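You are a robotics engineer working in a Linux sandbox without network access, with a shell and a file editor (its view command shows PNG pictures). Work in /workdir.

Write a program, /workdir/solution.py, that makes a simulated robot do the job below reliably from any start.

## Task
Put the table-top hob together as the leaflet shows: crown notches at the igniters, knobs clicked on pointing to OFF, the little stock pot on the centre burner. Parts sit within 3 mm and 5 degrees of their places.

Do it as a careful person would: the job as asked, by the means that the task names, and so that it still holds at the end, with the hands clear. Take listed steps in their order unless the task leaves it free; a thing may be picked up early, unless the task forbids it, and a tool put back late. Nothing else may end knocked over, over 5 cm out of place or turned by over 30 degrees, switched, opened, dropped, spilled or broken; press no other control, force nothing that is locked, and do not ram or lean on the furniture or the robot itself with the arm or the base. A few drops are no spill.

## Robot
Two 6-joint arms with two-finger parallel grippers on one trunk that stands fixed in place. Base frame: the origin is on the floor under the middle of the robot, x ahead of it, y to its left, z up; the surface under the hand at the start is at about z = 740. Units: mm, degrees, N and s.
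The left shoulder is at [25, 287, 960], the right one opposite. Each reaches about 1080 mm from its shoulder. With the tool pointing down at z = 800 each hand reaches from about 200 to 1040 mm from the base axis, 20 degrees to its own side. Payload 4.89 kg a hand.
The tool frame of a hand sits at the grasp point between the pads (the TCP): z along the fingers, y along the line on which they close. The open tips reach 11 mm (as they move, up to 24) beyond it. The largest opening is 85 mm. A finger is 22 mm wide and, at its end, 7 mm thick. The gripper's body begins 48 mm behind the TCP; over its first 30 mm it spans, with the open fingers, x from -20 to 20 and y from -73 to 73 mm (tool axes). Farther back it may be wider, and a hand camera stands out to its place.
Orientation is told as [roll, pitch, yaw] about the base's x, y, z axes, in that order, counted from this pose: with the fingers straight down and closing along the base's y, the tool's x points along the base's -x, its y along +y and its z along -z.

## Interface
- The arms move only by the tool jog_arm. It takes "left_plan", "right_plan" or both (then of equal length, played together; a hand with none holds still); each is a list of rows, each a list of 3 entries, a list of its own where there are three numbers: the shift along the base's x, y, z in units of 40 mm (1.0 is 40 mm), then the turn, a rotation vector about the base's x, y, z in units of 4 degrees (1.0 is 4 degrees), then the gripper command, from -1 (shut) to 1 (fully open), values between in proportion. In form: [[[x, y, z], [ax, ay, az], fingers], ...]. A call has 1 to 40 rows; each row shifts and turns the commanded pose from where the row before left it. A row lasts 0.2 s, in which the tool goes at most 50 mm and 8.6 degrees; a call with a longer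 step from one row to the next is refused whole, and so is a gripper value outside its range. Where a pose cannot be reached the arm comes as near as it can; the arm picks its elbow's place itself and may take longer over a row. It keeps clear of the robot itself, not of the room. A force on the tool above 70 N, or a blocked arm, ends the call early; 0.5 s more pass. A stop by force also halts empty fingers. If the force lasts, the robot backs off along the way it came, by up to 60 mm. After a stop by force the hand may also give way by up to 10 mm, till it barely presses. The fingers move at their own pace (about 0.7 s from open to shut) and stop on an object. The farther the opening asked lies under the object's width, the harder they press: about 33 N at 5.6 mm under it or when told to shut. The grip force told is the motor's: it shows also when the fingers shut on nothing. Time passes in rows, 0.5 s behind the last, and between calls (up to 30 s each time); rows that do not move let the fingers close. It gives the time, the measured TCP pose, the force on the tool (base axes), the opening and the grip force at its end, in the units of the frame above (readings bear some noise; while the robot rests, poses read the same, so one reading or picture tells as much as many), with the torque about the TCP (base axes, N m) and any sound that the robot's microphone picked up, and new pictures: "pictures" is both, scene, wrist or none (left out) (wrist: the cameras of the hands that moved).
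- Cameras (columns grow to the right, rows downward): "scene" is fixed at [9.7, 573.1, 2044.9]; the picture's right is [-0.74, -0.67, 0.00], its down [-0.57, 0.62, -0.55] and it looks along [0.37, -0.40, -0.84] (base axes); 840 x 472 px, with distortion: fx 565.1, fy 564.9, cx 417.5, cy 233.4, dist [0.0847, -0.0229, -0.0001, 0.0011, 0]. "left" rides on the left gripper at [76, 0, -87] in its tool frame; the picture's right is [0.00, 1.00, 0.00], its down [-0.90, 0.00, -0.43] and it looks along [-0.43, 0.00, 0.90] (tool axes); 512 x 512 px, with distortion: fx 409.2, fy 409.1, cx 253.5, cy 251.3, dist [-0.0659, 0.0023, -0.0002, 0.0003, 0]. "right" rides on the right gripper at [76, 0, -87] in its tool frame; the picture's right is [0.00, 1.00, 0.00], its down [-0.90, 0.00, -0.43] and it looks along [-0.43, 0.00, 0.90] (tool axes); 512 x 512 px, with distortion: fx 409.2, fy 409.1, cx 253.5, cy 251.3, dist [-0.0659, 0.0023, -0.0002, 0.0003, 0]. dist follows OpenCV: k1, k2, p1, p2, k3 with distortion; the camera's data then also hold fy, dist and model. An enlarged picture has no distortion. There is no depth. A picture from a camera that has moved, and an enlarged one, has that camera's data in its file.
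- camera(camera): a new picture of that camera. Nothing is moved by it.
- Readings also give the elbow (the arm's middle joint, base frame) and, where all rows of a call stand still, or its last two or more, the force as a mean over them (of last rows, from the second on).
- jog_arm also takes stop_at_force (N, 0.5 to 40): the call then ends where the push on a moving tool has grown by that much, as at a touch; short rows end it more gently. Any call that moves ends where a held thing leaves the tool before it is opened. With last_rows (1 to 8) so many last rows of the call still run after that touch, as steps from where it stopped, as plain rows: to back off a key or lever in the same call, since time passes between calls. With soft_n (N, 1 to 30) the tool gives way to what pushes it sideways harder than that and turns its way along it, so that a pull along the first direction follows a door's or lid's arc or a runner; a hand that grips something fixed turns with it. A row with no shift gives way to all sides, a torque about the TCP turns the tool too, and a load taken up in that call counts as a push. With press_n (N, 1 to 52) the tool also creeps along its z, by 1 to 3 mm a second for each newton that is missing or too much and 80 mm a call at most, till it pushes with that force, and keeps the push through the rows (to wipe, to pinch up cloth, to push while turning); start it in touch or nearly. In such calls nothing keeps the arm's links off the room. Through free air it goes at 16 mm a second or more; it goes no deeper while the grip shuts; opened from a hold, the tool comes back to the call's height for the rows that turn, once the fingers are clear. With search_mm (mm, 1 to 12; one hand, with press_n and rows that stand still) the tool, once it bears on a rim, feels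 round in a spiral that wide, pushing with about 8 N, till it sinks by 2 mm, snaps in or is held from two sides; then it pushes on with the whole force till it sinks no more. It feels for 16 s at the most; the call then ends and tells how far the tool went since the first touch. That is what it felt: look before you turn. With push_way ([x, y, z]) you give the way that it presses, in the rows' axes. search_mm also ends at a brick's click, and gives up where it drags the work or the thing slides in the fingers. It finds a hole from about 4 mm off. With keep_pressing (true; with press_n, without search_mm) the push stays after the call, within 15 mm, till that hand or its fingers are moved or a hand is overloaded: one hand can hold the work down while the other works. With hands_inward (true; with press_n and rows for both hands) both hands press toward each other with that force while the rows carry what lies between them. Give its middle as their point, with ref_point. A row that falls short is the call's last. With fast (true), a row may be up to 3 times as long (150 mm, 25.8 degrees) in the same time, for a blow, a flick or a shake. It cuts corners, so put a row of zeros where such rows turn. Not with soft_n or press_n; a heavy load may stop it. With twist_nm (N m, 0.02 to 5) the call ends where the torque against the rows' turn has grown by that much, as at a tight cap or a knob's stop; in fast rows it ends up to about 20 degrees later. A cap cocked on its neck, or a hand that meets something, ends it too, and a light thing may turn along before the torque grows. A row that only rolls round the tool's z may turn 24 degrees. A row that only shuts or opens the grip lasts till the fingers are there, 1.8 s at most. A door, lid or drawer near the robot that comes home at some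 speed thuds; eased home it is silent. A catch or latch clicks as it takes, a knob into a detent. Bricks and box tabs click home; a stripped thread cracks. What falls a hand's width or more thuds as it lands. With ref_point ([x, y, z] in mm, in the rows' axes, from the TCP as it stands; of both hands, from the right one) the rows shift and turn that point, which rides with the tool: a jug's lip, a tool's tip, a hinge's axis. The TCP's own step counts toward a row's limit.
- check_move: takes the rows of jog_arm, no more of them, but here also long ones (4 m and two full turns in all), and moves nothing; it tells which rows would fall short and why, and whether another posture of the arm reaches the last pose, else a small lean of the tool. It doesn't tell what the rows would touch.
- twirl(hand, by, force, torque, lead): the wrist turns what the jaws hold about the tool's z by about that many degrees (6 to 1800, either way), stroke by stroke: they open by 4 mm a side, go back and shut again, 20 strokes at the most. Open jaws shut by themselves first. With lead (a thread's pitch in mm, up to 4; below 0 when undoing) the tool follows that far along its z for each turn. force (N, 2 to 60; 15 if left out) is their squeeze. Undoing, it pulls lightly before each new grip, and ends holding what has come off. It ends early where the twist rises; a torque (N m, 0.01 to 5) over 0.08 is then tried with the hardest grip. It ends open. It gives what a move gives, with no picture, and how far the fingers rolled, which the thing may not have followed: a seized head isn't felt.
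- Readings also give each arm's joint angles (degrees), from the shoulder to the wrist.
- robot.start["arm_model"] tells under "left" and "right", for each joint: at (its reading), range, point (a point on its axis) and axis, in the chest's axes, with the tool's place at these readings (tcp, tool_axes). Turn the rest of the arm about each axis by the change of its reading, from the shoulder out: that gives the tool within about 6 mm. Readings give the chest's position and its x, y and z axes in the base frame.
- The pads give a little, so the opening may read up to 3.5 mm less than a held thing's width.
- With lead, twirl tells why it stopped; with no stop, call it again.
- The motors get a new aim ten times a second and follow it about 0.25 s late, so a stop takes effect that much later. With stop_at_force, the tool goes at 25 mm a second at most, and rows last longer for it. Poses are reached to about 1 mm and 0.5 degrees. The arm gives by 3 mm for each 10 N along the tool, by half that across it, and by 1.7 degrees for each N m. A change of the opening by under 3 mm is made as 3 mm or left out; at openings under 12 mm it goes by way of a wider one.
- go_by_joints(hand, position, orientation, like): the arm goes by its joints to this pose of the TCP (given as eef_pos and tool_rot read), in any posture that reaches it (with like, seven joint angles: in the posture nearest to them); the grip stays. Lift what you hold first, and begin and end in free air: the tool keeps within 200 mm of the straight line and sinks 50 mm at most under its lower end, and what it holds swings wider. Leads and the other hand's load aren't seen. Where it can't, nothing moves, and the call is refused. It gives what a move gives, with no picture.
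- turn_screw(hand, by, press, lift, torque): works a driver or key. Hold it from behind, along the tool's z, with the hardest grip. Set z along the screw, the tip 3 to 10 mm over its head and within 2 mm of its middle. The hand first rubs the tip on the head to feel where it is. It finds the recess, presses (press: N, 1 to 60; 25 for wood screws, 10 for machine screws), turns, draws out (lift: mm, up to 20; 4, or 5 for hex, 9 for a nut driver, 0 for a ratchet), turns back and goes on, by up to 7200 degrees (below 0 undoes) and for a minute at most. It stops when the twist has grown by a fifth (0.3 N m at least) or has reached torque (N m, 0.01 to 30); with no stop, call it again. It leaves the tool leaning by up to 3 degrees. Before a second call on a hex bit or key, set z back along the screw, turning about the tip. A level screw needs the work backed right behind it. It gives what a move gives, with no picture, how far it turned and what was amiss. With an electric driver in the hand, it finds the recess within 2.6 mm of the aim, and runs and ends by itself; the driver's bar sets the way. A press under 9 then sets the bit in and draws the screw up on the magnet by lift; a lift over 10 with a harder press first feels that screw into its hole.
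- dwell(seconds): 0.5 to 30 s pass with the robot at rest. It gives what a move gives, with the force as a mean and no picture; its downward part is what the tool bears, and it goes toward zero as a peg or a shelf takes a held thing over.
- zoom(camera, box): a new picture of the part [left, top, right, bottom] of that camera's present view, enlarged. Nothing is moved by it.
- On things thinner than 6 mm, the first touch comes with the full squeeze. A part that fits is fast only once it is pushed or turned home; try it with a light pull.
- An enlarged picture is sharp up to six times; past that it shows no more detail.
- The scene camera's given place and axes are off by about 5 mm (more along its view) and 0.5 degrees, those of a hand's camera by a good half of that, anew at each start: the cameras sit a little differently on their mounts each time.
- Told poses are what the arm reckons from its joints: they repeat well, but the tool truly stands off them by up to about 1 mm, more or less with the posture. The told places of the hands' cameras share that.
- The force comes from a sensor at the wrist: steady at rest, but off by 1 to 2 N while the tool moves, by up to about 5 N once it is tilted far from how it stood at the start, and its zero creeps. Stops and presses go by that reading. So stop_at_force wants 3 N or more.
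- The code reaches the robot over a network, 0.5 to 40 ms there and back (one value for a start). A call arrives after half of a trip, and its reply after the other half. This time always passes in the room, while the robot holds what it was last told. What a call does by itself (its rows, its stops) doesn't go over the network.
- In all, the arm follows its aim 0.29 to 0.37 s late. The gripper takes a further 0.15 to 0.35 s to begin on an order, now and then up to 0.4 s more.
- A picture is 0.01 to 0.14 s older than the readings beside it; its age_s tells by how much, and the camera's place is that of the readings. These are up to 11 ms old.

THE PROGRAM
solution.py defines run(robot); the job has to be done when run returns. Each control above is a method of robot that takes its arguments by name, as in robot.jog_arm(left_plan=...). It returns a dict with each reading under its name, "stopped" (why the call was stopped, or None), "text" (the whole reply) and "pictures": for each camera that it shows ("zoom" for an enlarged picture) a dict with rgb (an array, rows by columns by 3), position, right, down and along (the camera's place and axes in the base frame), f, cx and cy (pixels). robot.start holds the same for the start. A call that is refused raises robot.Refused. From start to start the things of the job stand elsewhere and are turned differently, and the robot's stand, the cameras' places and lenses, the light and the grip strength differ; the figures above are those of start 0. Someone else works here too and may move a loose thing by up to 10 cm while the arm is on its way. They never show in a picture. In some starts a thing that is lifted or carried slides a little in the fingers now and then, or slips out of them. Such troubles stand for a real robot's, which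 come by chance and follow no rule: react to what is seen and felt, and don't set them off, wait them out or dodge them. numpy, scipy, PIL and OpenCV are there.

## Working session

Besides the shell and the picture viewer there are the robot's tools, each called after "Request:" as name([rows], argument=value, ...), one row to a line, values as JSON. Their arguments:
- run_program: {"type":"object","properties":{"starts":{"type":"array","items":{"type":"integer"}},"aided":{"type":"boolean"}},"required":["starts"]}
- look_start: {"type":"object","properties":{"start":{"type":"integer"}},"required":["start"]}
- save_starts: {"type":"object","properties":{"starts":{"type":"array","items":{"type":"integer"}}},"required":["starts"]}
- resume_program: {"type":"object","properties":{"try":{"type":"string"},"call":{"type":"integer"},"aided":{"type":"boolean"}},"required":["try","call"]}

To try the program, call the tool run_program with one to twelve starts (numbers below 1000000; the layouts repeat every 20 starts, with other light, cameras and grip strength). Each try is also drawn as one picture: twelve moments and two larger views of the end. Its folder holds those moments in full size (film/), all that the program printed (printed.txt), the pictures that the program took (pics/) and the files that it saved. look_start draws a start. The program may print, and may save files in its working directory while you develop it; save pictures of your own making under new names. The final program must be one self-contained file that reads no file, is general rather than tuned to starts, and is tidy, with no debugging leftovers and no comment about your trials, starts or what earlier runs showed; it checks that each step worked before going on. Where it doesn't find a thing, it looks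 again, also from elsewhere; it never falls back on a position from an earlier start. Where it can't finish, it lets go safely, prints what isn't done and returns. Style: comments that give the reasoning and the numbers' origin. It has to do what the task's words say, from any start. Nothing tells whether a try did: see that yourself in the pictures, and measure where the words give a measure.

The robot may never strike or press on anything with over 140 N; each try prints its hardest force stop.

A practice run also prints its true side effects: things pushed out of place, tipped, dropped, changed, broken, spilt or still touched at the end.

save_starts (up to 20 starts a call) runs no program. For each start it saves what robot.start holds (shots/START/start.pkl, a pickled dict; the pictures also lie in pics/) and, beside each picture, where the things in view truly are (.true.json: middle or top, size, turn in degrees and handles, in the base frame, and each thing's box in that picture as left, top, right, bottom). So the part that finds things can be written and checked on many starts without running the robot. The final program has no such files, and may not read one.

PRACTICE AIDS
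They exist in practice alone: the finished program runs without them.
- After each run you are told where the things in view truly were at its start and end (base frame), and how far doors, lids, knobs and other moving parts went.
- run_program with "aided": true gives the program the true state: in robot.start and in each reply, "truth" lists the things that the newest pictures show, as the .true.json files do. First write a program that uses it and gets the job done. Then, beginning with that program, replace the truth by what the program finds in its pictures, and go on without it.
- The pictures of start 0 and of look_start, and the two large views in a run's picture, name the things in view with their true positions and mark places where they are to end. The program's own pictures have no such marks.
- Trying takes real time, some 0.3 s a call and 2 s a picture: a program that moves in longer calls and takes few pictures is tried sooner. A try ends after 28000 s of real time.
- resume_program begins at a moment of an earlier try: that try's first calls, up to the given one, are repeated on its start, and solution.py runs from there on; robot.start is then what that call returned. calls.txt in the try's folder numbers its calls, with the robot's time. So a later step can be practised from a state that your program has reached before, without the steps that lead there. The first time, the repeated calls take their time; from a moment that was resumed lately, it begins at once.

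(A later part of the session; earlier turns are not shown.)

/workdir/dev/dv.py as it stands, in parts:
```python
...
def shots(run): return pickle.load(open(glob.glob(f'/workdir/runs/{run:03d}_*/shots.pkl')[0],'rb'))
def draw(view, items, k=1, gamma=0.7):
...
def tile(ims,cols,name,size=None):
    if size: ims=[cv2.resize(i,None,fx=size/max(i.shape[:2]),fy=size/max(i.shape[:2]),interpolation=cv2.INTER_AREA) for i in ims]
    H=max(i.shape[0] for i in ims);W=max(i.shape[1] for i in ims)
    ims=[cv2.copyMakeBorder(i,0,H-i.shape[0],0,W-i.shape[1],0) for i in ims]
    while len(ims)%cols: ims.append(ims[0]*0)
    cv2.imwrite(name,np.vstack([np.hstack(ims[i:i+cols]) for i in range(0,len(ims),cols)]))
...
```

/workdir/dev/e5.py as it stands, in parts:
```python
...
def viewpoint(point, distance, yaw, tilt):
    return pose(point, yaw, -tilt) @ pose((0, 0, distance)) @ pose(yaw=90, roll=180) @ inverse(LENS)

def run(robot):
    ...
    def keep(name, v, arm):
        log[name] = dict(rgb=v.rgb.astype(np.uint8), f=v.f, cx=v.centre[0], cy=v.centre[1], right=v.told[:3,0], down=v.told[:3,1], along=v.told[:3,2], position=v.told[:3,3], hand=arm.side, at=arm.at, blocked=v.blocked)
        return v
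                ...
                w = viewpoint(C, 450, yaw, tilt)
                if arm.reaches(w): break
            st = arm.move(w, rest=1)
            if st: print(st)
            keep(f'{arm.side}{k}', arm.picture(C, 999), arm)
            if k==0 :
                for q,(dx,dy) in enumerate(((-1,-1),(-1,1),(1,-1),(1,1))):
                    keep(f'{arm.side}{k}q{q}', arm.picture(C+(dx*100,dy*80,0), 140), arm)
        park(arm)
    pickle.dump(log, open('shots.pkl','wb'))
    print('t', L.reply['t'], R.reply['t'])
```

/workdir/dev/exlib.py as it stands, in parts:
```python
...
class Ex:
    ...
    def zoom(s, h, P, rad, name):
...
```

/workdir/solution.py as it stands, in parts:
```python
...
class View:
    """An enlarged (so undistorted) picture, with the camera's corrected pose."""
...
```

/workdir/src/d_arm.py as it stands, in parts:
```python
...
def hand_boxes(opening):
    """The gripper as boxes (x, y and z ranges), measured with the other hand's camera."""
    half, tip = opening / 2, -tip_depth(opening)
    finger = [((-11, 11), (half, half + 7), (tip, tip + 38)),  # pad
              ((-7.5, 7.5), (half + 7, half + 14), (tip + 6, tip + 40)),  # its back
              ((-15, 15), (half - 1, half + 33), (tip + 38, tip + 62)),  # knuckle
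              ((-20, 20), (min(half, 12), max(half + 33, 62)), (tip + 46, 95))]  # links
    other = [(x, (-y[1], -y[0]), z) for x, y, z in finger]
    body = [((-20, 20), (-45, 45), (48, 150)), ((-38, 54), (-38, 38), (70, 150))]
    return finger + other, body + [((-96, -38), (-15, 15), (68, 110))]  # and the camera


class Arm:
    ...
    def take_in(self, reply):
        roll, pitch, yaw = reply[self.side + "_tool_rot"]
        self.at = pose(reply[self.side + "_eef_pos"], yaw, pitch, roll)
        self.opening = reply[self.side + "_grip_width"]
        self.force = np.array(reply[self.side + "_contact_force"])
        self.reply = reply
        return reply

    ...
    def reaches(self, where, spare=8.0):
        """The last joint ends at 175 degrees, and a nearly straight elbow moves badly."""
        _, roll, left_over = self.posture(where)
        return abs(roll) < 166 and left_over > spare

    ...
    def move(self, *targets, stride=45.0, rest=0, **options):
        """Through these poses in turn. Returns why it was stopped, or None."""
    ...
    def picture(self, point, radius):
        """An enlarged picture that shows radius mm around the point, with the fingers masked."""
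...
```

Request:
run_program(starts=[0,12])

```text
start 0: the program crashed; ended at 5 s after 3 calls; force stops 0; side effects: none; picture: runs/007_start0/film.png
truly, at the start (base frame, mm): table-top hob middle [555.0, 20.0, 781.0], turned -90.0 degrees; small burner crown middle [668.0, -424.0, 758.0], turned 157.0 degrees; small burner cover middle [695.0, -313.0, 755.0], turned -90.0 degrees; medium burner crown middle [610.0, -313.0, 758.0], turned 140.0 degrees; medium burner cover middle [507.0, -533.0, 746.0], turned -50.0 degrees; big burner crown middle [479.0, 398.0, 758.0], turned 68.0 degrees; ring burner cover middle [615.0, 394.0, 755.0], turned -92.0 degrees; inner burner crown middle [710.0, 436.0, 758.0], turned -92.0 degrees; inner burner cover middle [865.0, 373.0, 746.0], turned -109.0 degrees; side grate middle [825.0, 217.0, 771.0], turned -90.0 degrees; ringed centre grate middle [825.0, -155.0, 771.0], turned -90.0 degrees; side grate middle [825.0, 42.0, 771.0], turned -90.0 degrees; knob bezel middle [523.0, -291.0, 753.0], turned -90.0 degrees; knob bezel middle [630.0, -535.0, 744.0], turned 173.0 degrees; knob bezel middle [398.0, -289.0, 750.0], turned -7.0 degrees; little stock pot middle [880.0, -408.0, 803.0], turned -93.0 degrees
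truly, at the end (base frame, mm): table-top hob middle [555.0, 20.0, 781.0], turned -90.0 degrees; small burner crown middle [668.0, -424.0, 758.0], turned 157.0 degrees; small burner cover middle [695.0, -313.0, 755.0], turned -90.0 degrees; medium burner crown middle [610.0, -313.0, 758.0], turned 140.0 degrees; medium burner cover middle [507.0, -533.0, 746.0], turned -50.0 degrees; big burner crown middle [479.0, 398.0, 758.0], turned 68.0 degrees; ring burner cover middle [615.0, 394.0, 755.0], turned -92.0 degrees; inner burner crown middle [710.0, 436.0, 758.0], turned -92.0 degrees; inner burner cover middle [865.0, 373.0, 746.0], turned -109.0 degrees; side grate middle [825.0, 217.0, 771.0], turned -90.0 degrees; ringed centre grate middle [825.0, -155.0, 771.0], turned -90.0 degrees; side grate middle [825.0, 42.0, 771.0], turned -90.0 degrees; knob bezel middle [523.0, -291.0, 753.0], turned -90.0 degrees; knob bezel middle [630.0, -535.0, 744.0], turned 173.0 degrees; knob bezel middle [398.0, -289.0, 750.0], turned -7.0 degrees; little stock pot middle [880.0, -408.0, 803.0], turned -93.0 degrees
Traceback (most recent call last):
  File "solution.py", line 586, in run
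    v = keep('hob', L.picture(P, 999), L)
                    ~~~~~~~~~^^^^^^^^
  File "solution.py", line 562, in picture
    reply = self.take_in(self.robot.zoom(camera=self.side, box=box))
  File "solution.py", line 490, in take_in
    roll, pitch, yaw = reply[self.side + "_tool_rot"]
                       ~~~~~^^^^^^^^^^^^^^^^^^^^^^^^^
KeyError: 'left_tool_rot'

start 12: the program crashed; ended at 6 s after 3 calls; force stops 0; side effects: none; picture: runs/007_start12/film.png
truly, at the start (base frame, mm): table-top hob middle [655.0, 170.0, 781.0], turned -90.0 degrees; small burner crown middle [710.0, -257.0, 758.0], turned -20.0 degrees; small burner cover middle [644.0, -366.0, 746.0], turned -125.0 degrees; medium burner crown middle [710.0, -163.0, 758.0], turned 140.0 degrees; medium burner cover middle [795.0, -257.0, 755.0], turned -90.0 degrees; big burner crown middle [577.0, 540.0, 758.0], turned 70.0 degrees; ring burner cover middle [713.0, 540.0, 755.0], turned -90.0 degrees; inner burner crown middle [807.0, 585.0, 758.0], turned -90.0 degrees; inner burner cover middle [807.0, 500.0, 755.0], turned -90.0 degrees; side grate middle [960.0, 528.0, 767.0], turned 12.0 degrees; ringed centre grate middle [925.0, -5.0, 771.0], turned -90.0 degrees; side grate middle [925.0, 192.0, 771.0], turned -90.0 degrees; knob bezel middle [530.0, -395.0, 744.0], turned 52.0 degrees; knob bezel middle [633.0, -243.0, 753.0], turned -176.0 degrees; knob bezel middle [784.0, -325.0, 749.0], turned 7.0 degrees; little stock pot middle [967.0, -257.0, 803.0], turned -97.0 degrees
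truly, at the end (base frame, mm): table-top hob middle [655.0, 170.0, 781.0], turned -90.0 degrees; small burner crown middle [710.0, -257.0, 758.0], turned -20.0 degrees; small burner cover middle [644.0, -366.0, 746.0], turned -125.0 degrees; medium burner crown middle [710.0, -163.0, 758.0], turned 140.0 degrees; medium burner cover middle [795.0, -257.0, 755.0], turned -90.0 degrees; big burner crown middle [577.0, 540.0, 758.0], turned 70.0 degrees; ring burner cover middle [713.0, 540.0, 755.0], turned -90.0 degrees; inner burner crown middle [807.0, 585.0, 758.0], turned -90.0 degrees; inner burner cover middle [807.0, 500.0, 755.0], turned -90.0 degrees; side grate middle [960.0, 528.0, 767.0], turned 12.0 degrees; ringed centre grate middle [925.0, -5.0, 771.0], turned -90.0 degrees; side grate middle [925.0, 192.0, 771.0], turned -90.0 degrees; knob bezel middle [530.0, -395.0, 744.0], turned 52.0 degrees; knob bezel middle [633.0, -243.0, 753.0], turned -176.0 degrees; knob bezel middle [784.0, -325.0, 749.0], turned 7.0 degrees; little stock pot middle [967.0, -257.0, 803.0], turned -97.0 degrees
Traceback (most recent call last):
  File "solution.py", line 586, in run
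    v = keep('hob', L.picture(P, 999), L)
                    ~~~~~~~~~^^^^^^^^
  File "solution.py", line 562, in picture
    reply = self.take_in(self.robot.zoom(camera=self.side, box=box))
  File "solution.py", line 490, in take_in
    roll, pitch, yaw = reply[self.side + "_tool_rot"]
                       ~~~~~^^^^^^^^^^^^^^^^^^^^^^^^^
KeyError: 'left_tool_rot'
```

```bash
cd /workdir && python - <<'E'
s=open('src/d_arm.py').read()
s=s.replace('''        reply = self.take_in(self.robot.zoom(camera=self.side, box=box))
        view = View(reply["pictures"]["zoom"], self.mount)''','''        view = View(self.robot.zoom(camera=self.side, box=box)["pictures"]["zoom"], self.mount)''')
open('src/d_arm.py','w').write(s)
E
cat src/*.py dev/e5.py > solution.py
```

```text
(no output)
```

Request:
run_program(starts=[0,12])

```text
start 0: the program ran to its end; ended at 72 s after 45 calls; force stops 0; side effects: none; picture: runs/008_start0/film.png
truly, at the start (base frame, mm): table-top hob middle [555.0, 20.0, 781.0], turned -90.0 degrees; small burner crown middle [668.0, -424.0, 758.0], turned 157.0 degrees; small burner cover middle [695.0, -313.0, 755.0], turned -90.0 degrees; medium burner crown middle [610.0, -313.0, 758.0], turned 140.0 degrees; medium burner cover middle [507.0, -533.0, 746.0], turned -50.0 degrees; big burner crown middle [479.0, 398.0, 758.0], turned 68.0 degrees; ring burner cover middle [615.0, 394.0, 755.0], turned -92.0 degrees; inner burner crown middle [710.0, 436.0, 758.0], turned -92.0 degrees; inner burner cover middle [865.0, 373.0, 746.0], turned -109.0 degrees; side grate middle [825.0, 217.0, 771.0], turned -90.0 degrees; ringed centre grate middle [825.0, -155.0, 771.0], turned -90.0 degrees; side grate middle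 [825.0, 42.0, 771.0], turned -90.0 degrees; knob bezel middle [523.0, -291.0, 753.0], turned -90.0 degrees; knob bezel middle [630.0, -535.0, 744.0], turned 173.0 degrees; knob bezel middle [398.0, -289.0, 750.0], turned -7.0 degrees; little stock pot middle [880.0, -408.0, 803.0], turned -93.0 degrees
truly, at the end (base frame, mm): table-top hob middle [555.0, 20.0, 781.0], turned -90.0 degrees; small burner crown middle [668.0, -424.0, 758.0], turned 157.0 degrees; small burner cover middle [695.0, -313.0, 755.0], turned -90.0 degrees; medium burner crown middle [610.0, -313.0, 758.0], turned 140.0 degrees; medium burner cover middle [507.0, -533.0, 746.0], turned -50.0 degrees; big burner crown middle [479.0, 398.0, 758.0], turned 68.0 degrees; ring burner cover middle [615.0, 394.0, 755.0], turned -92.0 degrees; inner burner crown middle [710.0, 436.0, 758.0], turned -92.0 degrees; inner burner cover middle [865.0, 373.0, 746.0], turned -109.0 degrees; side grate middle [825.0, 217.0, 771.0], turned -90.0 degrees; ringed centre grate middle [825.0, -155.0, 771.0], turned -90.0 degrees; side grate middle [825.0, 42.0, 771.0], turned -90.0 degrees; knob bezel middle [523.0, -291.0, 753.0], turned -90.0 degrees; knob bezel middle [630.0, -535.0, 744.0], turned 173.0 degrees; knob bezel middle [398.0, -289.0, 750.0], turned -7.0 degrees; little stock pot middle [880.0, -408.0, 803.0], turned -93.0 degrees
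hob [586.   21.8 803.3] 0.04 score 0.9 sup 0.92 cpu 2.8
left [587.54  20.23 803.42] [-0.02  0.04  0.05] mount [-0.29 -0.98  0.76] [-0.3  -0.13 -0.05] 0.82 cpu 0.8
right [587.45  20.52 803.67] [ 0.03  0.03 -0.09] mount [ 1.91 -0.38  3.63] [-0.04 -0.25 -0.02] 0.81 cpu 0.8
t 38.5 71.8

start 12: the program ran to its end; ended at 70 s after 43 calls; force stops 0; side effects: none; picture: runs/008_start12/film.png
truly, at the start (base frame, mm): table-top hob middle [655.0, 170.0, 781.0], turned -90.0 degrees; small burner crown middle [710.0, -257.0, 758.0], turned -20.0 degrees; small burner cover middle [644.0, -366.0, 746.0], turned -125.0 degrees; medium burner crown middle [710.0, -163.0, 758.0], turned 140.0 degrees; medium burner cover middle [795.0, -257.0, 755.0], turned -90.0 degrees; big burner crown middle [577.0, 540.0, 758.0], turned 70.0 degrees; ring burner cover middle [713.0, 540.0, 755.0], turned -90.0 degrees; inner burner crown middle [807.0, 585.0, 758.0], turned -90.0 degrees; inner burner cover middle [807.0, 500.0, 755.0], turned -90.0 degrees; side grate middle [960.0, 528.0, 767.0], turned 12.0 degrees; ringed centre grate middle [925.0, -5.0, 771.0], turned -90.0 degrees; side grate middle [925.0, 192.0, 771.0], turned -90.0 degrees; knob bezel middle [530.0, -395.0, 744.0], turned 52.0 degrees; knob bezel middle [633.0, -243.0, 753.0], turned -176.0 degrees; knob bezel middle [784.0, -325.0, 749.0], turned 7.0 degrees; little stock pot middle [967.0, -257.0, 803.0], turned -97.0 degrees
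truly, at the end (base frame, mm): table-top hob middle [655.0, 170.0, 781.0], turned -90.0 degrees; small burner crown middle [710.0, -257.0, 758.0], turned -20.0 degrees; small burner cover middle [644.0, -366.0, 746.0], turned -125.0 degrees; medium burner crown middle [710.0, -163.0, 758.0], turned 140.0 degrees; medium burner cover middle [795.0, -257.0, 755.0], turned -90.0 degrees; big burner crown middle [577.0, 540.0, 758.0], turned 70.0 degrees; ring burner cover middle [713.0, 540.0, 755.0], turned -90.0 degrees; inner burner crown middle [807.0, 585.0, 758.0], turned -90.0 degrees; inner burner cover middle [807.0, 500.0, 755.0], turned -90.0 degrees; side grate middle [960.0, 528.0, 767.0], turned 12.0 degrees; ringed centre grate middle [925.0, -5.0, 771.0], turned -90.0 degrees; side grate middle [925.0, 192.0, 771.0], turned -90.0 degrees; knob bezel middle [530.0, -395.0, 744.0], turned 52.0 degrees; knob bezel middle [633.0, -243.0, 753.0], turned -176.0 degrees; knob bezel middle [784.0, -325.0, 749.0], turned 7.0 degrees; little stock pot middle [967.0, -257.0, 803.0], turned -97.0 degrees
hob [692.5 171.3 799.9] -0.05 score 0.91 sup 0.9 cpu 2.6
left [688.61 170.43 803.34] [ 0.08  0.06 -0.2 ] mount [-1.32 -1.96 -4.18] [0.1  0.02 0.15] 0.81 cpu 1.0
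unreach right 0 (np.float64(31.80544378815177), np.float64(-30.151643295443833), np.float64(-53.35408444802374))
right [688.47 169.99 803.55] [ 0.12  0.09 -0.41] mount [ 3.18 -1.17  1.79] [ 0.06 -0.06  0.21] 0.81 cpu 0.7
t 39.1 69.5
```

```bash
cd /workdir && cat >> dev/dv.py <<'E'
def load(run,start): return pickle.load(open(f'/workdir/runs/{run:03d}_start{start}/shots.pkl','rb'))
def VV(S,k):
    p=S[k]; return View(p,S['mount_'+p['hand']],p['blocked'].copy())
E
python - <<'E'
exec(open('/workdir/dev/dv.py').read())
S=load(8,12)
tile([draw(VV(S,k),[],gamma=1) for k in ('left0','left1','left2','right0','right1','right2','right0q0','right0q1','right0q2')],3,'pics/m.png')
E
```

```text
(no output)
```

View /workdir/pics/m.png

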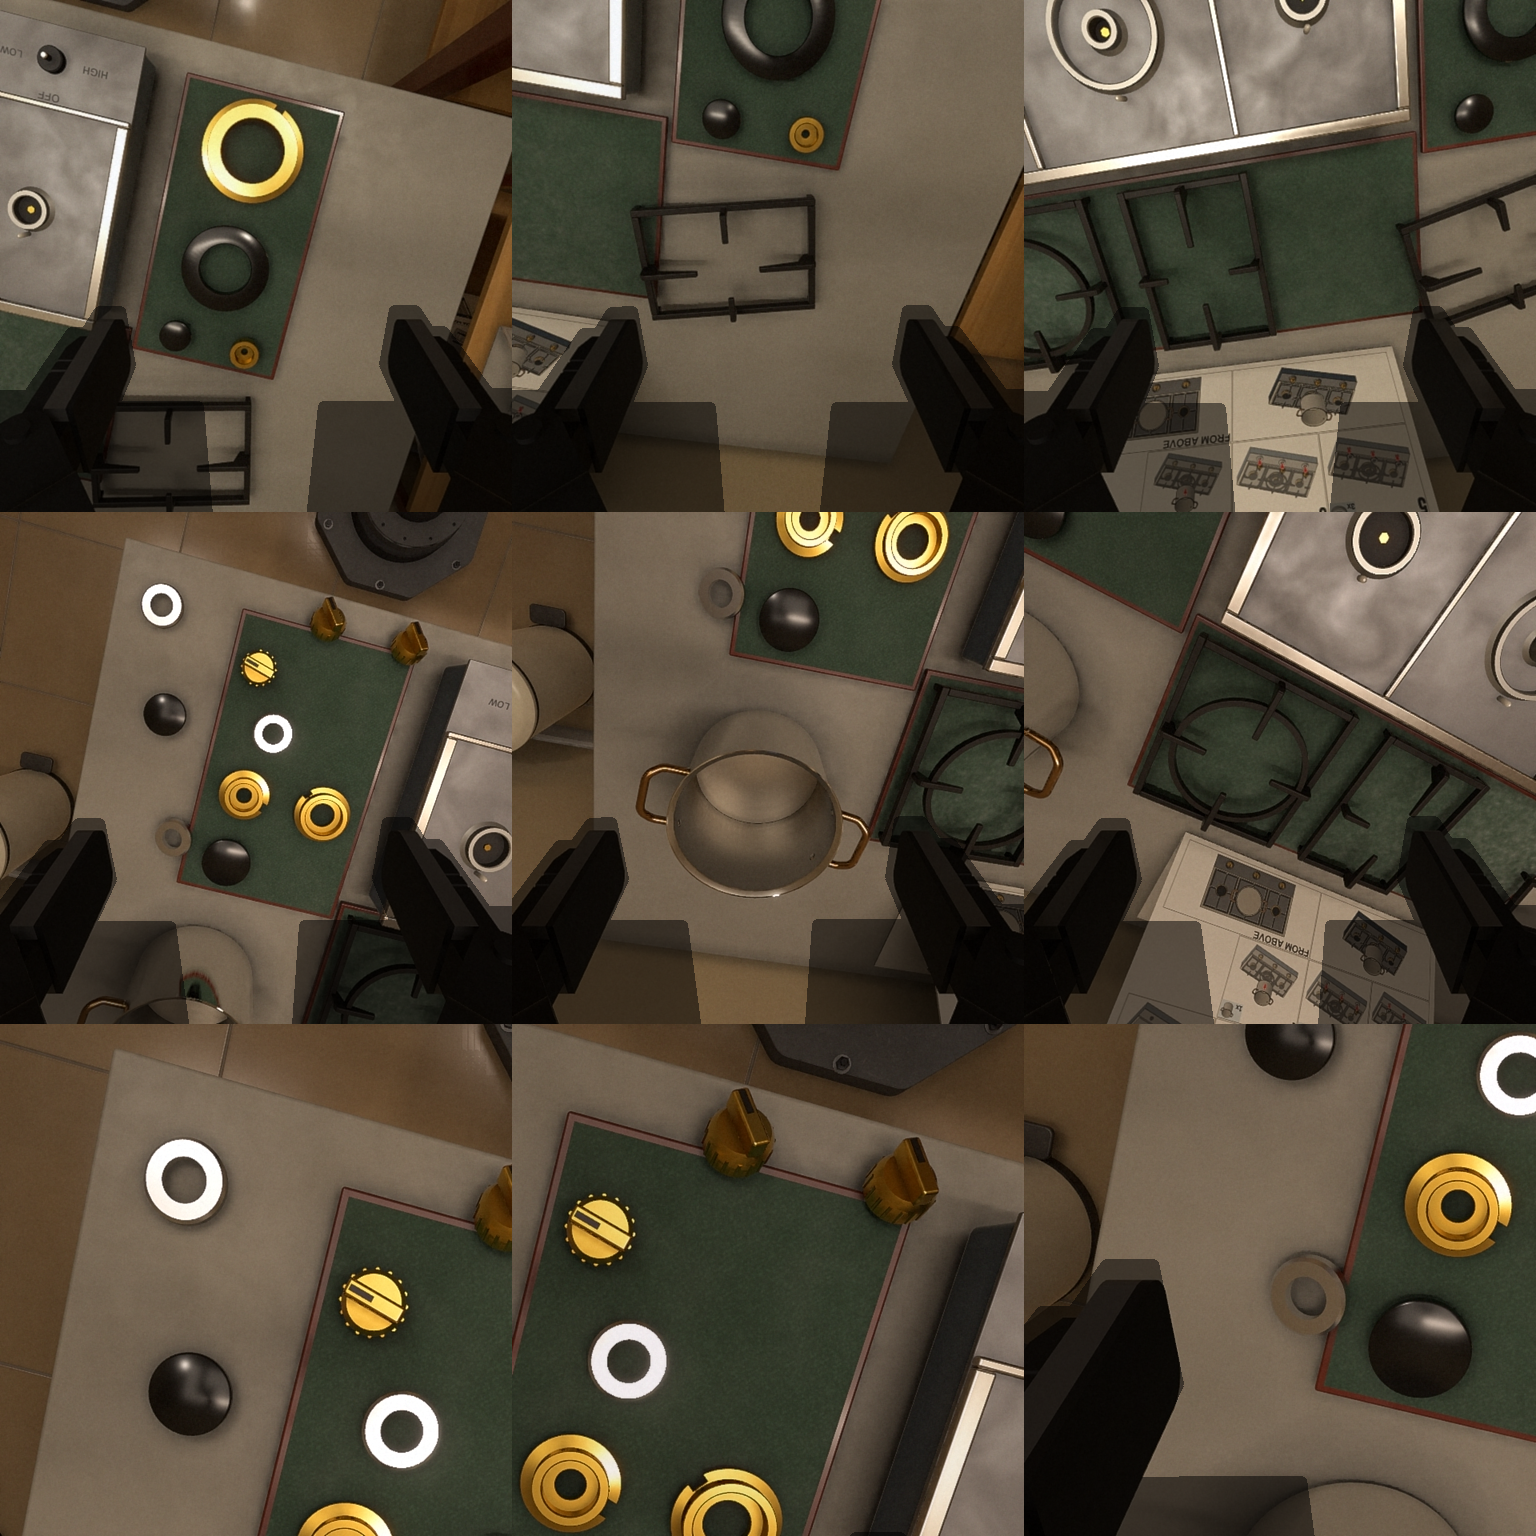

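```bash
cd /workdir && python - <<'E'
s=open('src/d_arm.py').read()
s=s.replace("((-20, 20), (min(half, 12), max(half + 33, 62)), (tip + 46, 95))]  # links","((-20, 20), (half, max(half + 33, 62)), (tip + 46, 95))]  # links")
open('src/d_arm.py','w').write(s)
s=open('dev/e5.py').read()
s=s.replace("        park(arm)\n","""            if k==0 and arm is R:
                w = viewpoint(C, 400, yaw+75, 35)
                if arm.reaches(w):
                    arm.move(w, rest=1); keep('right0b', arm.picture(C, 999), arm)
                    for q,(dx,dy) in enumerate(((-1,-1),(-1,1),(1,-1),(1,1))):
                        keep(f'right0bq{q}', arm.picture(C+(dx*100,dy*80,0), 140), arm)
        park(arm)
""")
open('dev/e5.py','w').write(s)
E
cat src/*.py dev/e5.py > solution.py
```

```text
(no output)
```

Request:
run_program(starts=[21,23,26,28,30,33,38,39])

```text
start 21: the program ran to its end; ended at 80 s after 51 calls; force stops 0; side effects: none; picture: runs/009_start21/film.png
truly, at the start (base frame, mm): table-top hob middle [555.0, 70.0, 781.0], turned -90.0 degrees; small burner crown middle [612.0, -409.0, 758.0], turned -173.0 degrees; small burner cover middle [695.0, -263.0, 755.0], turned -90.0 degrees; medium burner crown middle [610.0, -263.0, 758.0], turned 140.0 degrees; medium burner cover middle [734.0, -488.0, 746.0], turned -15.0 degrees; big burner crown middle [445.0, 447.0, 758.0], turned -176.0 degrees; ring burner cover middle [613.0, 440.0, 755.0], turned -90.0 degrees; inner burner crown middle [707.0, 485.0, 758.0], turned -90.0 degrees; inner burner cover middle [785.0, 589.0, 746.0], turned -94.0 degrees; side grate middle [825.0, 267.0, 771.0], turned -90.0 degrees; ringed centre grate middle [825.0, -105.0, 771.0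], turned -90.0 degrees; side grate middle [825.0, 92.0, 771.0], turned -90.0 degrees; knob bezel middle [523.0, -241.0, 753.0], turned -90.0 degrees; knob bezel middle [523.0, -310.0, 753.0], turned -90.0 degrees; knob bezel middle [411.0, -380.0, 753.0], turned 84.0 degrees; little stock pot middle [878.0, -361.0, 803.0], turned -98.0 degrees
truly, at the end (base frame, mm): table-top hob middle [555.0, 70.0, 781.0], turned -90.0 degrees; small burner crown middle [612.0, -409.0, 758.0], turned -173.0 degrees; small burner cover middle [695.0, -263.0, 755.0], turned -90.0 degrees; medium burner crown middle [610.0, -263.0, 758.0], turned 140.0 degrees; medium burner cover middle [734.0, -488.0, 746.0], turned -15.0 degrees; big burner crown middle [445.0, 447.0, 758.0], turned -176.0 degrees; ring burner cover middle [613.0, 440.0, 755.0], turned -90.0 degrees; inner burner crown middle [707.0, 485.0, 758.0], turned -90.0 degrees; inner burner cover middle [785.0, 589.0, 746.0], turned -94.0 degrees; side grate middle [825.0, 267.0, 771.0], turned -90.0 degrees; ringed centre grate middle [825.0, -105.0, 771.0], turned -90.0 degrees; side grate middle [825.0, 92.0, 771.0], turned -90.0 degrees; knob bezel middle [523.0, -241.0, 753.0], turned -90.0 degrees; knob bezel middle [523.0, -310.0, 753.0], turned -90.0 degrees; knob bezel middle [411.0, -380.0, 753.0], turned 84.0 degrees; little stock pot middle [878.0, -361.0, 803.0], turned -98.0 degrees
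hob [588.3  67.9 805.4] -0.01 score 0.92 sup 0.93 cpu 3.2
left [587.39  69.86 803.17] [ 0.07  0.01 -0.09] mount [ 1.08 -3.66  2.24] [-0.21  0.06  0.08] 0.83 cpu 1.1
right [587.59  69.5  803.36] [-0.05  0.11 -0.03] mount [-3.12  0.08 -0.14] [0.08 0.07 0.09] 0.82 cpu 0.8
t 40.3 79.7

start 23: the program ran to its end; ended at 74 s after 49 calls; force stops 0; side effects: none; picture: runs/009_start23/film.png
truly, at the start (base frame, mm): table-top hob middle [655.0, 120.0, 781.0], turned -90.0 degrees; small burner crown middle [710.0, -307.0, 758.0], turned -20.0 degrees; small burner cover middle [795.0, -213.0, 755.0], turned -90.0 degrees; medium burner crown middle [710.0, -213.0, 758.0], turned 140.0 degrees; medium burner cover middle [786.0, -420.0, 746.0], turned 177.0 degrees; big burner crown middle [528.0, 492.0, 758.0], turned -104.0 degrees; ring burner cover middle [713.0, 490.0, 755.0], turned -90.0 degrees; inner burner crown middle [807.0, 535.0, 758.0], turned -90.0 degrees; inner burner cover middle [909.0, 528.0, 746.0], turned 133.0 degrees; side grate middle [925.0, 317.0, 771.0], turned -90.0 degrees; ringed centre grate middle [925.0, -55.0, 771.0], turned -90.0 degrees; side grate middle [925.0, 142.0, 771.0], turned -90.0 degrees; knob bezel middle [552.0, -342.0, 753.0], turned -84.0 degrees; knob bezel middle [807.0, -282.0, 753.0], turned -107.0 degrees; knob bezel middle [587.0, -438.0, 744.0], turned -94.0 degrees; little stock pot middle [958.0, -308.0, 803.0], turned -76.0 degrees
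truly, at the end (base frame, mm): table-top hob middle [655.0, 120.0, 781.0], turned -90.0 degrees; small burner crown middle [710.0, -307.0, 758.0], turned -20.0 degrees; small burner cover middle [795.0, -213.0, 755.0], turned -90.0 degrees; medium burner crown middle [710.0, -213.0, 758.0], turned 140.0 degrees; medium burner cover middle [786.0, -420.0, 746.0], turned 177.0 degrees; big burner crown middle [528.0, 492.0, 758.0], turned -104.0 degrees; ring burner cover middle [713.0, 490.0, 755.0], turned -90.0 degrees; inner burner crown middle [807.0, 535.0, 758.0], turned -90.0 degrees; inner burner cover middle [909.0, 528.0, 746.0], turned 133.0 degrees; side grate middle [925.0, 317.0, 771.0], turned -90.0 degrees; ringed centre grate middle [925.0, -55.0, 771.0], turned -90.0 degrees; side grate middle [925.0, 142.0, 771.0], turned -90.0 degrees; knob bezel middle [552.0, -342.0, 753.0], turned -84.0 degrees; knob bezel middle [807.0, -282.0, 753.0], turned -107.0 degrees; knob bezel middle [587.0, -438.0, 744.0], turned -94.0 degrees; little stock pot middle [958.0, -308.0, 803.0], turned -76.0 degrees
hob [694.  118.6 802.8] 0.15 score 0.9 sup 0.9 cpu 3.1
left [687.32 119.82 802.77] [-0.08  0.1  -0.02] mount [ 2.26 -3.16 -2.24] [ 0.35 -0.12  0.15] 0.82 cpu 1.2
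unreach right 0 (np.float64(28.82407911855399), np.float64(-27.268961000344113), np.float64(-25.436334394667938))
right [687.71 120.1  803.39] [-0.03  0.04  0.11] mount [-2.23  1.14 -4.64] [ 0.04  0.19 -0.39] 0.81 cpu 0.7
t 39.5 74.5

start 26: the program ran to its end; ended at 77 s after 49 calls; force stops 0; side effects: none; picture: runs/009_start26/film.png
truly, at the start (base frame, mm): table-top hob middle [705.0, 120.0, 781.0], turned -90.0 degrees; small burner crown middle [760.0, -307.0, 758.0], turned -20.0 degrees; small burner cover middle [845.0, -213.0, 755.0], turned -90.0 degrees; medium burner crown middle [760.0, -213.0, 758.0], turned 140.0 degrees; medium burner cover middle [845.0, -307.0, 755.0], turned -90.0 degrees; big burner crown middle [627.0, 490.0, 758.0], turned 70.0 degrees; ring burner cover middle [763.0, 490.0, 755.0], turned -90.0 degrees; inner burner crown middle [857.0, 535.0, 758.0], turned -90.0 degrees; inner burner cover middle [857.0, 450.0, 755.0], turned -90.0 degrees; side grate middle [975.0, 317.0, 771.0], turned -90.0 degrees; ringed centre grate middle [975.0, -55.0, 771.0], turned -90.0 degrees; side grate middle [975.0, 142.0, 771.0], turned -90.0 degrees; knob bezel middle [657.0, -424.0, 744.0], turned -33.0 degrees; knob bezel middle [672.0, -208.0, 753.0], turned -15.0 degrees; knob bezel middle [673.0, -329.0, 753.0], turned -90.0 degrees; little stock pot middle [1005.0, -293.0, 803.0], turned -90.0 degrees
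truly, at the end (base frame, mm): table-top hob middle [705.0, 120.0, 781.0], turned -90.0 degrees; small burner cover middle [845.0, -213.0, 755.0], turned -90.0 degrees; medium burner crown middle [760.0, -213.0, 758.0], turned 140.0 degrees; medium burner cover middle [845.0, -307.0, 755.0], turned -90.0 degrees; big burner crown middle [627.0, 490.0, 758.0], turned 70.0 degrees; ring burner cover middle [763.0, 490.0, 755.0], turned -90.0 degrees; inner burner crown middle [857.0, 535.0, 758.0], turned -90.0 degrees; inner burner cover middle [857.0, 450.0, 755.0], turned -90.0 degrees; side grate middle [975.0, 317.0, 771.0], turned -90.0 degrees; ringed centre grate middle [975.0, -55.0, 771.0], turned -90.0 degrees; side grate middle [975.0, 142.0, 771.0], turned -90.0 degrees; knob bezel middle [657.0, -424.0, 744.0], turned -33.0 degrees; knob bezel middle [672.0, -208.0, 753.0], turned -15.0 degrees; knob bezel middle [673.0, -329.0, 753.0], turned -90.0 degrees; little stock pot middle [1005.0, -293.0, 803.0], turned -90.0 degrees; brass control knob middle [549.0, -179.0, 761.0], turned -69.0 degrees
hob [737.9 122.4 803.1] -0.33 score 0.89 sup 0.9 cpu 3.8
left [737.43 119.8  803.47] [ 0.03 -0.    0.09] mount [-3.61  1.71 -0.81] [ 0.15  0.04 -0.41] 0.83 cpu 0.8
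unreach right 0 (np.float64(27.716938962538247), np.float64(-26.20259198632952), np.float64(-60.60280836379616))
right [738.09 119.94 804.48] [-0.05 -0.03  0.39] mount [-2.67  2.08 -3.27] [ 0.18  0.08 -0.25] 0.81 cpu 0.7
t 40.1 76.6

start 28: the program ran to its end; ended at 77 s after 51 calls; force stops 0; side effects: none; picture: runs/009_start28/film.png
truly, at the start (base frame, mm): table-top hob middle [555.0, -30.0, 781.0], turned -90.0 degrees; small burner crown middle [610.0, -457.0, 758.0], turned -20.0 degrees; small burner cover middle [695.0, -363.0, 755.0], turned -90.0 degrees; medium burner crown middle [610.0, -363.0, 758.0], turned 140.0 degrees; medium burner cover middle [695.0, -457.0, 755.0], turned -90.0 degrees; big burner crown middle [441.0, 315.0, 758.0], turned -130.0 degrees; ring burner cover middle [613.0, 340.0, 755.0], turned -90.0 degrees; inner burner crown middle [707.0, 385.0, 758.0], turned -90.0 degrees; inner burner cover middle [707.0, 300.0, 755.0], turned -90.0 degrees; side grate middle [863.0, 251.0, 767.0], turned 170.0 degrees; ringed centre grate middle [825.0, -205.0, 771.0], turned -90.0 degrees; side grate middle [825.0, -8.0, 771.0], turned -90.0 degrees; knob bezel middle [455.0, -481.0, 753.0], turned -6.0 degrees; knob bezel middle [649.0, -569.0, 744.0], turned 180.0 degrees; knob bezel middle [469.0, -572.0, 744.0], turned -87.0 degrees; little stock pot middle [853.0, -441.0, 803.0], turned -98.0 degrees
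truly, at the end (base frame, mm): table-top hob middle [555.0, -30.0, 781.0], turned -90.0 degrees; small burner crown middle [610.0, -457.0, 758.0], turned -20.0 degrees; small burner cover middle [695.0, -363.0, 755.0], turned -90.0 degrees; medium burner crown middle [610.0, -363.0, 758.0], turned 140.0 degrees; medium burner cover middle [695.0, -457.0, 755.0], turned -90.0 degrees; big burner crown middle [441.0, 315.0, 758.0], turned -130.0 degrees; ring burner cover middle [613.0, 340.0, 755.0], turned -90.0 degrees; inner burner crown middle [707.0, 385.0, 758.0], turned -90.0 degrees; inner burner cover middle [707.0, 300.0, 755.0], turned -90.0 degrees; side grate middle [863.0, 251.0, 767.0], turned 170.0 degrees; ringed centre grate middle [825.0, -205.0, 771.0], turned -90.0 degrees; side grate middle [825.0, -8.0, 771.0], turned -90.0 degrees; knob bezel middle [455.0, -481.0, 753.0], turned -6.0 degrees; knob bezel middle [649.0, -569.0, 744.0], turned 180.0 degrees; knob bezel middle [469.0, -572.0, 744.0], turned -87.0 degrees; little stock pot middle [853.0, -441.0, 803.0], turned -98.0 degrees
hob [587.3 -28.2 797. ] 0.49 score 0.85 sup 0.93 cpu 3.8
left [587.51 -29.5  803.52] [-0.02  0.06  0.04] mount [-0.18 -0.11 -5.32] [-0.28 -0.17  0.42] 0.83 cpu 0.8
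right [587.71 -30.08 803.05] [-0.02  0.15  0.07] mount [0.2  1.54 0.86] [-0.12  0.02  0.03] 0.81 cpu 0.9
t 39.1 77.2

start 30: the program ran to its end; ended at 79 s after 51 calls; force stops 0; side effects: none; picture: runs/009_start30/film.png
truly, at the start (base frame, mm): table-top hob middle [555.0, 70.0, 781.0], turned -90.0 degrees; small burner crown middle [610.0, -357.0, 758.0], turned -20.0 degrees; small burner cover middle [698.0, -286.0, 755.0], turned 71.0 degrees; medium burner crown middle [610.0, -263.0, 758.0], turned 140.0 degrees; medium burner cover middle [596.0, -487.0, 746.0], turned -23.0 degrees; big burner crown middle [446.0, 432.0, 758.0], turned 10.0 degrees; ring burner cover middle [613.0, 440.0, 755.0], turned -90.0 degrees; inner burner crown middle [707.0, 485.0, 758.0], turned -90.0 degrees; inner burner cover middle [873.0, 453.0, 746.0], turned 127.0 degrees; side grate middle [825.0, 267.0, 771.0], turned -90.0 degrees; ringed centre grate middle [840.0, -107.0, 771.0], turned 0.0 degrees; side grate middle [825.0, 92.0, 771.0], turned -90.0 degrees; knob bezel middle [523.0, -241.0, 753.0], turned -90.0 degrees; knob bezel middle [486.0, -480.0, 744.0], turned 13.0 degrees; knob bezel middle [523.0, -379.0, 753.0], turned -90.0 degrees; little stock pot middle [857.0, -365.0, 803.0], turned -81.0 degrees
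truly, at the end (base frame, mm): table-top hob middle [555.0, 70.0, 781.0], turned -90.0 degrees; small burner crown middle [610.0, -357.0, 758.0], turned -20.0 degrees; small burner cover middle [698.0, -286.0, 755.0], turned 71.0 degrees; medium burner crown middle [610.0, -263.0, 758.0], turned 140.0 degrees; medium burner cover middle [596.0, -487.0, 746.0], turned -23.0 degrees; big burner crown middle [446.0, 432.0, 758.0], turned 10.0 degrees; ring burner cover middle [613.0, 440.0, 755.0], turned -90.0 degrees; inner burner crown middle [707.0, 485.0, 758.0], turned -90.0 degrees; inner burner cover middle [873.0, 453.0, 746.0], turned 127.0 degrees; side grate middle [825.0, 267.0, 771.0], turned -90.0 degrees; ringed centre grate middle [840.0, -107.0, 771.0], turned 0.0 degrees; side grate middle [825.0, 92.0, 771.0], turned -90.0 degrees; knob bezel middle [523.0, -241.0, 753.0], turned -90.0 degrees; knob bezel middle [486.0, -480.0, 744.0], turned 13.0 degrees; knob bezel middle [523.0, -379.0, 753.0], turned -90.0 degrees; little stock pot middle [857.0, -365.0, 803.0], turned -81.0 degrees
hob [588.9  69.5 806.3] -0.14 score 0.92 sup 0.92 cpu 3.0
left [588.17  69.66 803.47] [-0.1   0.12  0.28] mount [-2.38 -1.24  2.8 ] [ 0.05  0.24 -0.39] 0.82 cpu 1.2
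right [589.04  70.13 804.7 ] [-0.01  0.01  0.29] mount [-0.07  1.2   0.96] [ 0.06  0.15 -0.19] 0.82 cpu 0.9
t 39.5 78.7

start 33: the program ran to its end; ended at 79 s after 51 calls; force stops 0; side effects: none; picture: runs/009_start33/film.png
truly, at the start (base frame, mm): table-top hob middle [505.0, -30.0, 781.0], turned -90.0 degrees; small burner crown middle [628.0, -582.0, 749.0], turned -14.0 degrees; small burner cover middle [484.0, -580.0, 746.0], turned -45.0 degrees; medium burner crown middle [560.0, -363.0, 758.0], turned 140.0 degrees; medium burner cover middle [645.0, -457.0, 755.0], turned -90.0 degrees; big burner crown middle [412.0, 370.0, 758.0], turned -119.0 degrees; ring burner cover middle [563.0, 340.0, 755.0], turned -90.0 degrees; inner burner crown middle [657.0, 385.0, 758.0], turned -90.0 degrees; inner burner cover middle [777.0, 336.0, 746.0], turned 172.0 degrees; side grate middle [775.0, 167.0, 771.0], turned -90.0 degrees; ringed centre grate middle [775.0, -205.0, 771.0], turned -90.0 degrees; side grate middle [775.0, -8.0, 771.0], turned -90.0 degrees; knob bezel middle [473.0, -341.0, 753.0], turned -90.0 degrees; knob bezel middle [473.0, -410.0, 753.0], turned -90.0 degrees; knob bezel middle [396.0, -579.0, 744.0], turned -54.0 degrees; little stock pot middle [791.0, -466.0, 803.0], turned -88.0 degrees
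truly, at the end (base frame, mm): table-top hob middle [505.0, -30.0, 781.0], turned -90.0 degrees; small burner crown middle [628.0, -582.0, 749.0], turned -14.0 degrees; small burner cover middle [484.0, -580.0, 746.0], turned -45.0 degrees; medium burner crown middle [560.0, -363.0, 758.0], turned 140.0 degrees; medium burner cover middle [645.0, -457.0, 755.0], turned -90.0 degrees; ring burner cover middle [563.0, 340.0, 755.0], turned -90.0 degrees; inner burner cover middle [777.0, 336.0, 746.0], turned 172.0 degrees; side grate middle [775.0, 167.0, 771.0], turned -90.0 degrees; ringed centre grate middle [775.0, -205.0, 771.0], turned -90.0 degrees; side grate middle [775.0, -8.0, 771.0], turned -90.0 degrees; knob bezel middle [473.0, -341.0, 753.0], turned -90.0 degrees; knob bezel middle [473.0, -410.0, 753.0], turned -90.0 degrees; knob bezel middle [396.0, -579.0, 744.0], turned -54.0 degrees; little stock pot middle [791.0, -466.0, 803.0], turned -88.0 degrees; brass control knob middle [400.0, -344.0, 764.0], turned -40.0 degrees; brass control knob middle [371.0, -425.0, 764.0], turned 81.0 degrees
hob [535.5 -27.6 801.6] 0.38 score 0.88 sup 0.89 cpu 4.0
left [537.77 -28.94 802.42] [0.02 0.1  0.28] mount [-0.74 -0.61  0.18] [-0.31 -0.11  0.06] 0.81 cpu 0.9
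right [537.61 -29.75 803.62] [-0.02  0.06  0.3 ] mount [-2.44  2.46 -5.97] [-0.29 -0.03  0.14] 0.84 cpu 0.9
t 40.2 78.9

start 38: the program ran to its end; ended at 80 s after 51 calls; force stops 0; side effects: none; picture: runs/009_start38/film.png
truly, at the start (base frame, mm): table-top hob middle [555.0, 20.0, 781.0], turned -90.0 degrees; small burner crown middle [572.0, -432.0, 758.0], turned 178.0 degrees; small burner cover middle [664.0, -541.0, 746.0], turned 107.0 degrees; medium burner crown middle [610.0, -313.0, 758.0], turned 140.0 degrees; medium burner cover middle [695.0, -407.0, 755.0], turned -90.0 degrees; big burner crown middle [454.0, 383.0, 758.0], turned -69.0 degrees; ring burner cover middle [613.0, 390.0, 755.0], turned -90.0 degrees; inner burner crown middle [707.0, 435.0, 758.0], turned -90.0 degrees; inner burner cover middle [799.0, 447.0, 746.0], turned 155.0 degrees; side grate middle [878.0, 232.0, 767.0], turned 1.0 degrees; ringed centre grate middle [825.0, -155.0, 771.0], turned -90.0 degrees; side grate middle [825.0, 42.0, 771.0], turned -90.0 degrees; knob bezel middle [523.0, -291.0, 753.0], turned -90.0 degrees; knob bezel middle [698.0, -282.0, 753.0], turned 172.0 degrees; knob bezel middle [539.0, -514.0, 744.0], turned -132.0 degrees; little stock pot middle [868.0, -400.0, 803.0], turned -100.0 degrees
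truly, at the end (base frame, mm): table-top hob middle [555.0, 20.0, 781.0], turned -90.0 degrees; small burner crown middle [572.0, -432.0, 758.0], turned 178.0 degrees; small burner cover middle [664.0, -541.0, 746.0], turned 107.0 degrees; medium burner crown middle [610.0, -313.0, 758.0], turned 140.0 degrees; medium burner cover middle [695.0, -407.0, 755.0], turned -90.0 degrees; big burner crown middle [454.0, 383.0, 758.0], turned -69.0 degrees; ring burner cover middle [613.0, 390.0, 755.0], turned -90.0 degrees; inner burner crown middle [707.0, 435.0, 758.0], turned -90.0 degrees; inner burner cover middle [799.0, 447.0, 746.0], turned 155.0 degrees; side grate middle [878.0, 232.0, 767.0], turned 1.0 degrees; ringed centre grate middle [825.0, -155.0, 771.0], turned -90.0 degrees; side grate middle [825.0, 42.0, 771.0], turned -90.0 degrees; knob bezel middle [523.0, -291.0, 753.0], turned -90.0 degrees; knob bezel middle [698.0, -282.0, 753.0], turned 172.0 degrees; knob bezel middle [539.0, -514.0, 744.0], turned -132.0 degrees; little stock pot middle [868.0, -400.0, 803.0], turned -100.0 degrees
hob [585.9  22.  799.8] -0.06 score 0.92 sup 0.93 cpu 3.9
left [587.23  20.4  801.3 ] [ 0.13  0.16 -0.14] mount [ 1.49 -0.02 -0.66] [-0.15 -0.36 -0.03] 0.84 cpu 0.8
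right [587.77  19.46 803.67] [ 0.01  0.06 -0.17] mount [ 1.26 -1.65 -0.7 ] [ 0.23  0.05 -0.08] 0.82 cpu 0.8
t 40.6 79.5

start 39: the program ran to its end; ended at 77 s after 51 calls; force stops 0; side effects: none; picture: runs/009_start39/film.png
truly, at the start (base frame, mm): table-top hob middle [655.0, 20.0, 781.0], turned -90.0 degrees; small burner crown middle [710.0, -407.0, 758.0], turned -20.0 degrees; small burner cover middle [817.0, -501.0, 746.0], turned -90.0 degrees; medium burner crown middle [710.0, -313.0, 758.0], turned 140.0 degrees; medium burner cover middle [795.0, -407.0, 755.0], turned -90.0 degrees; big burner crown middle [536.0, 368.0, 758.0], turned -42.0 degrees; ring burner cover middle [713.0, 390.0, 755.0], turned -90.0 degrees; inner burner crown middle [807.0, 435.0, 758.0], turned -90.0 degrees; inner burner cover middle [1039.0, 371.0, 746.0], turned -159.0 degrees; side grate middle [925.0, 217.0, 771.0], turned -90.0 degrees; ringed centre grate middle [925.0, -155.0, 771.0], turned -90.0 degrees; side grate middle [925.0, 42.0, 771.0], turned -90.0 degrees; knob bezel middle [623.0, -291.0, 753.0], turned -90.0 degrees; knob bezel middle [799.0, -321.0, 753.0], turned -152.0 degrees; knob bezel middle [559.0, -526.0, 744.0], turned -112.0 degrees; little stock pot middle [972.0, -413.0, 803.0], turned -89.0 degrees
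truly, at the end (base frame, mm): table-top hob middle [655.0, 20.0, 781.0], turned -90.0 degrees; small burner crown middle [710.0, -407.0, 758.0], turned -20.0 degrees; small burner cover middle [817.0, -501.0, 746.0], turned -90.0 degrees; medium burner crown middle [710.0, -313.0, 758.0], turned 140.0 degrees; medium burner cover middle [795.0, -407.0, 755.0], turned -90.0 degrees; big burner crown middle [536.0, 368.0, 758.0], turned -42.0 degrees; ring burner cover middle [713.0, 390.0, 755.0], turned -90.0 degrees; inner burner crown middle [807.0, 435.0, 758.0], turned -90.0 degrees; inner burner cover middle [1039.0, 371.0, 746.0], turned -159.0 degrees; side grate middle [925.0, 217.0, 771.0], turned -90.0 degrees; ringed centre grate middle [925.0, -155.0, 771.0], turned -90.0 degrees; side grate middle [925.0, 42.0, 771.0], turned -90.0 degrees; knob bezel middle [623.0, -291.0, 753.0], turned -90.0 degrees; knob bezel middle [799.0, -321.0, 753.0], turned -152.0 degrees; knob bezel middle [559.0, -526.0, 744.0], turned -112.0 degrees; little stock pot middle [972.0, -413.0, 803.0], turned -89.0 degrees
hob [687.7  20.9 806.9] 0.1 score 0.88 sup 0.85 cpu 2.9
left [687.31  20.52 803.09] [-0.04  0.12 -0.04] mount [ 0.23 -0.74  3.8 ] [ 0.06 -0.11  0.06] 0.8 cpu 1.3
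right [686.82  20.84 803.19] [-0.03  0.19  0.03] mount [ 1.22 -0.29  4.49] [-0.16  0.18 -0.27] 0.83 cpu 0.9
t 39.1 77.2
```

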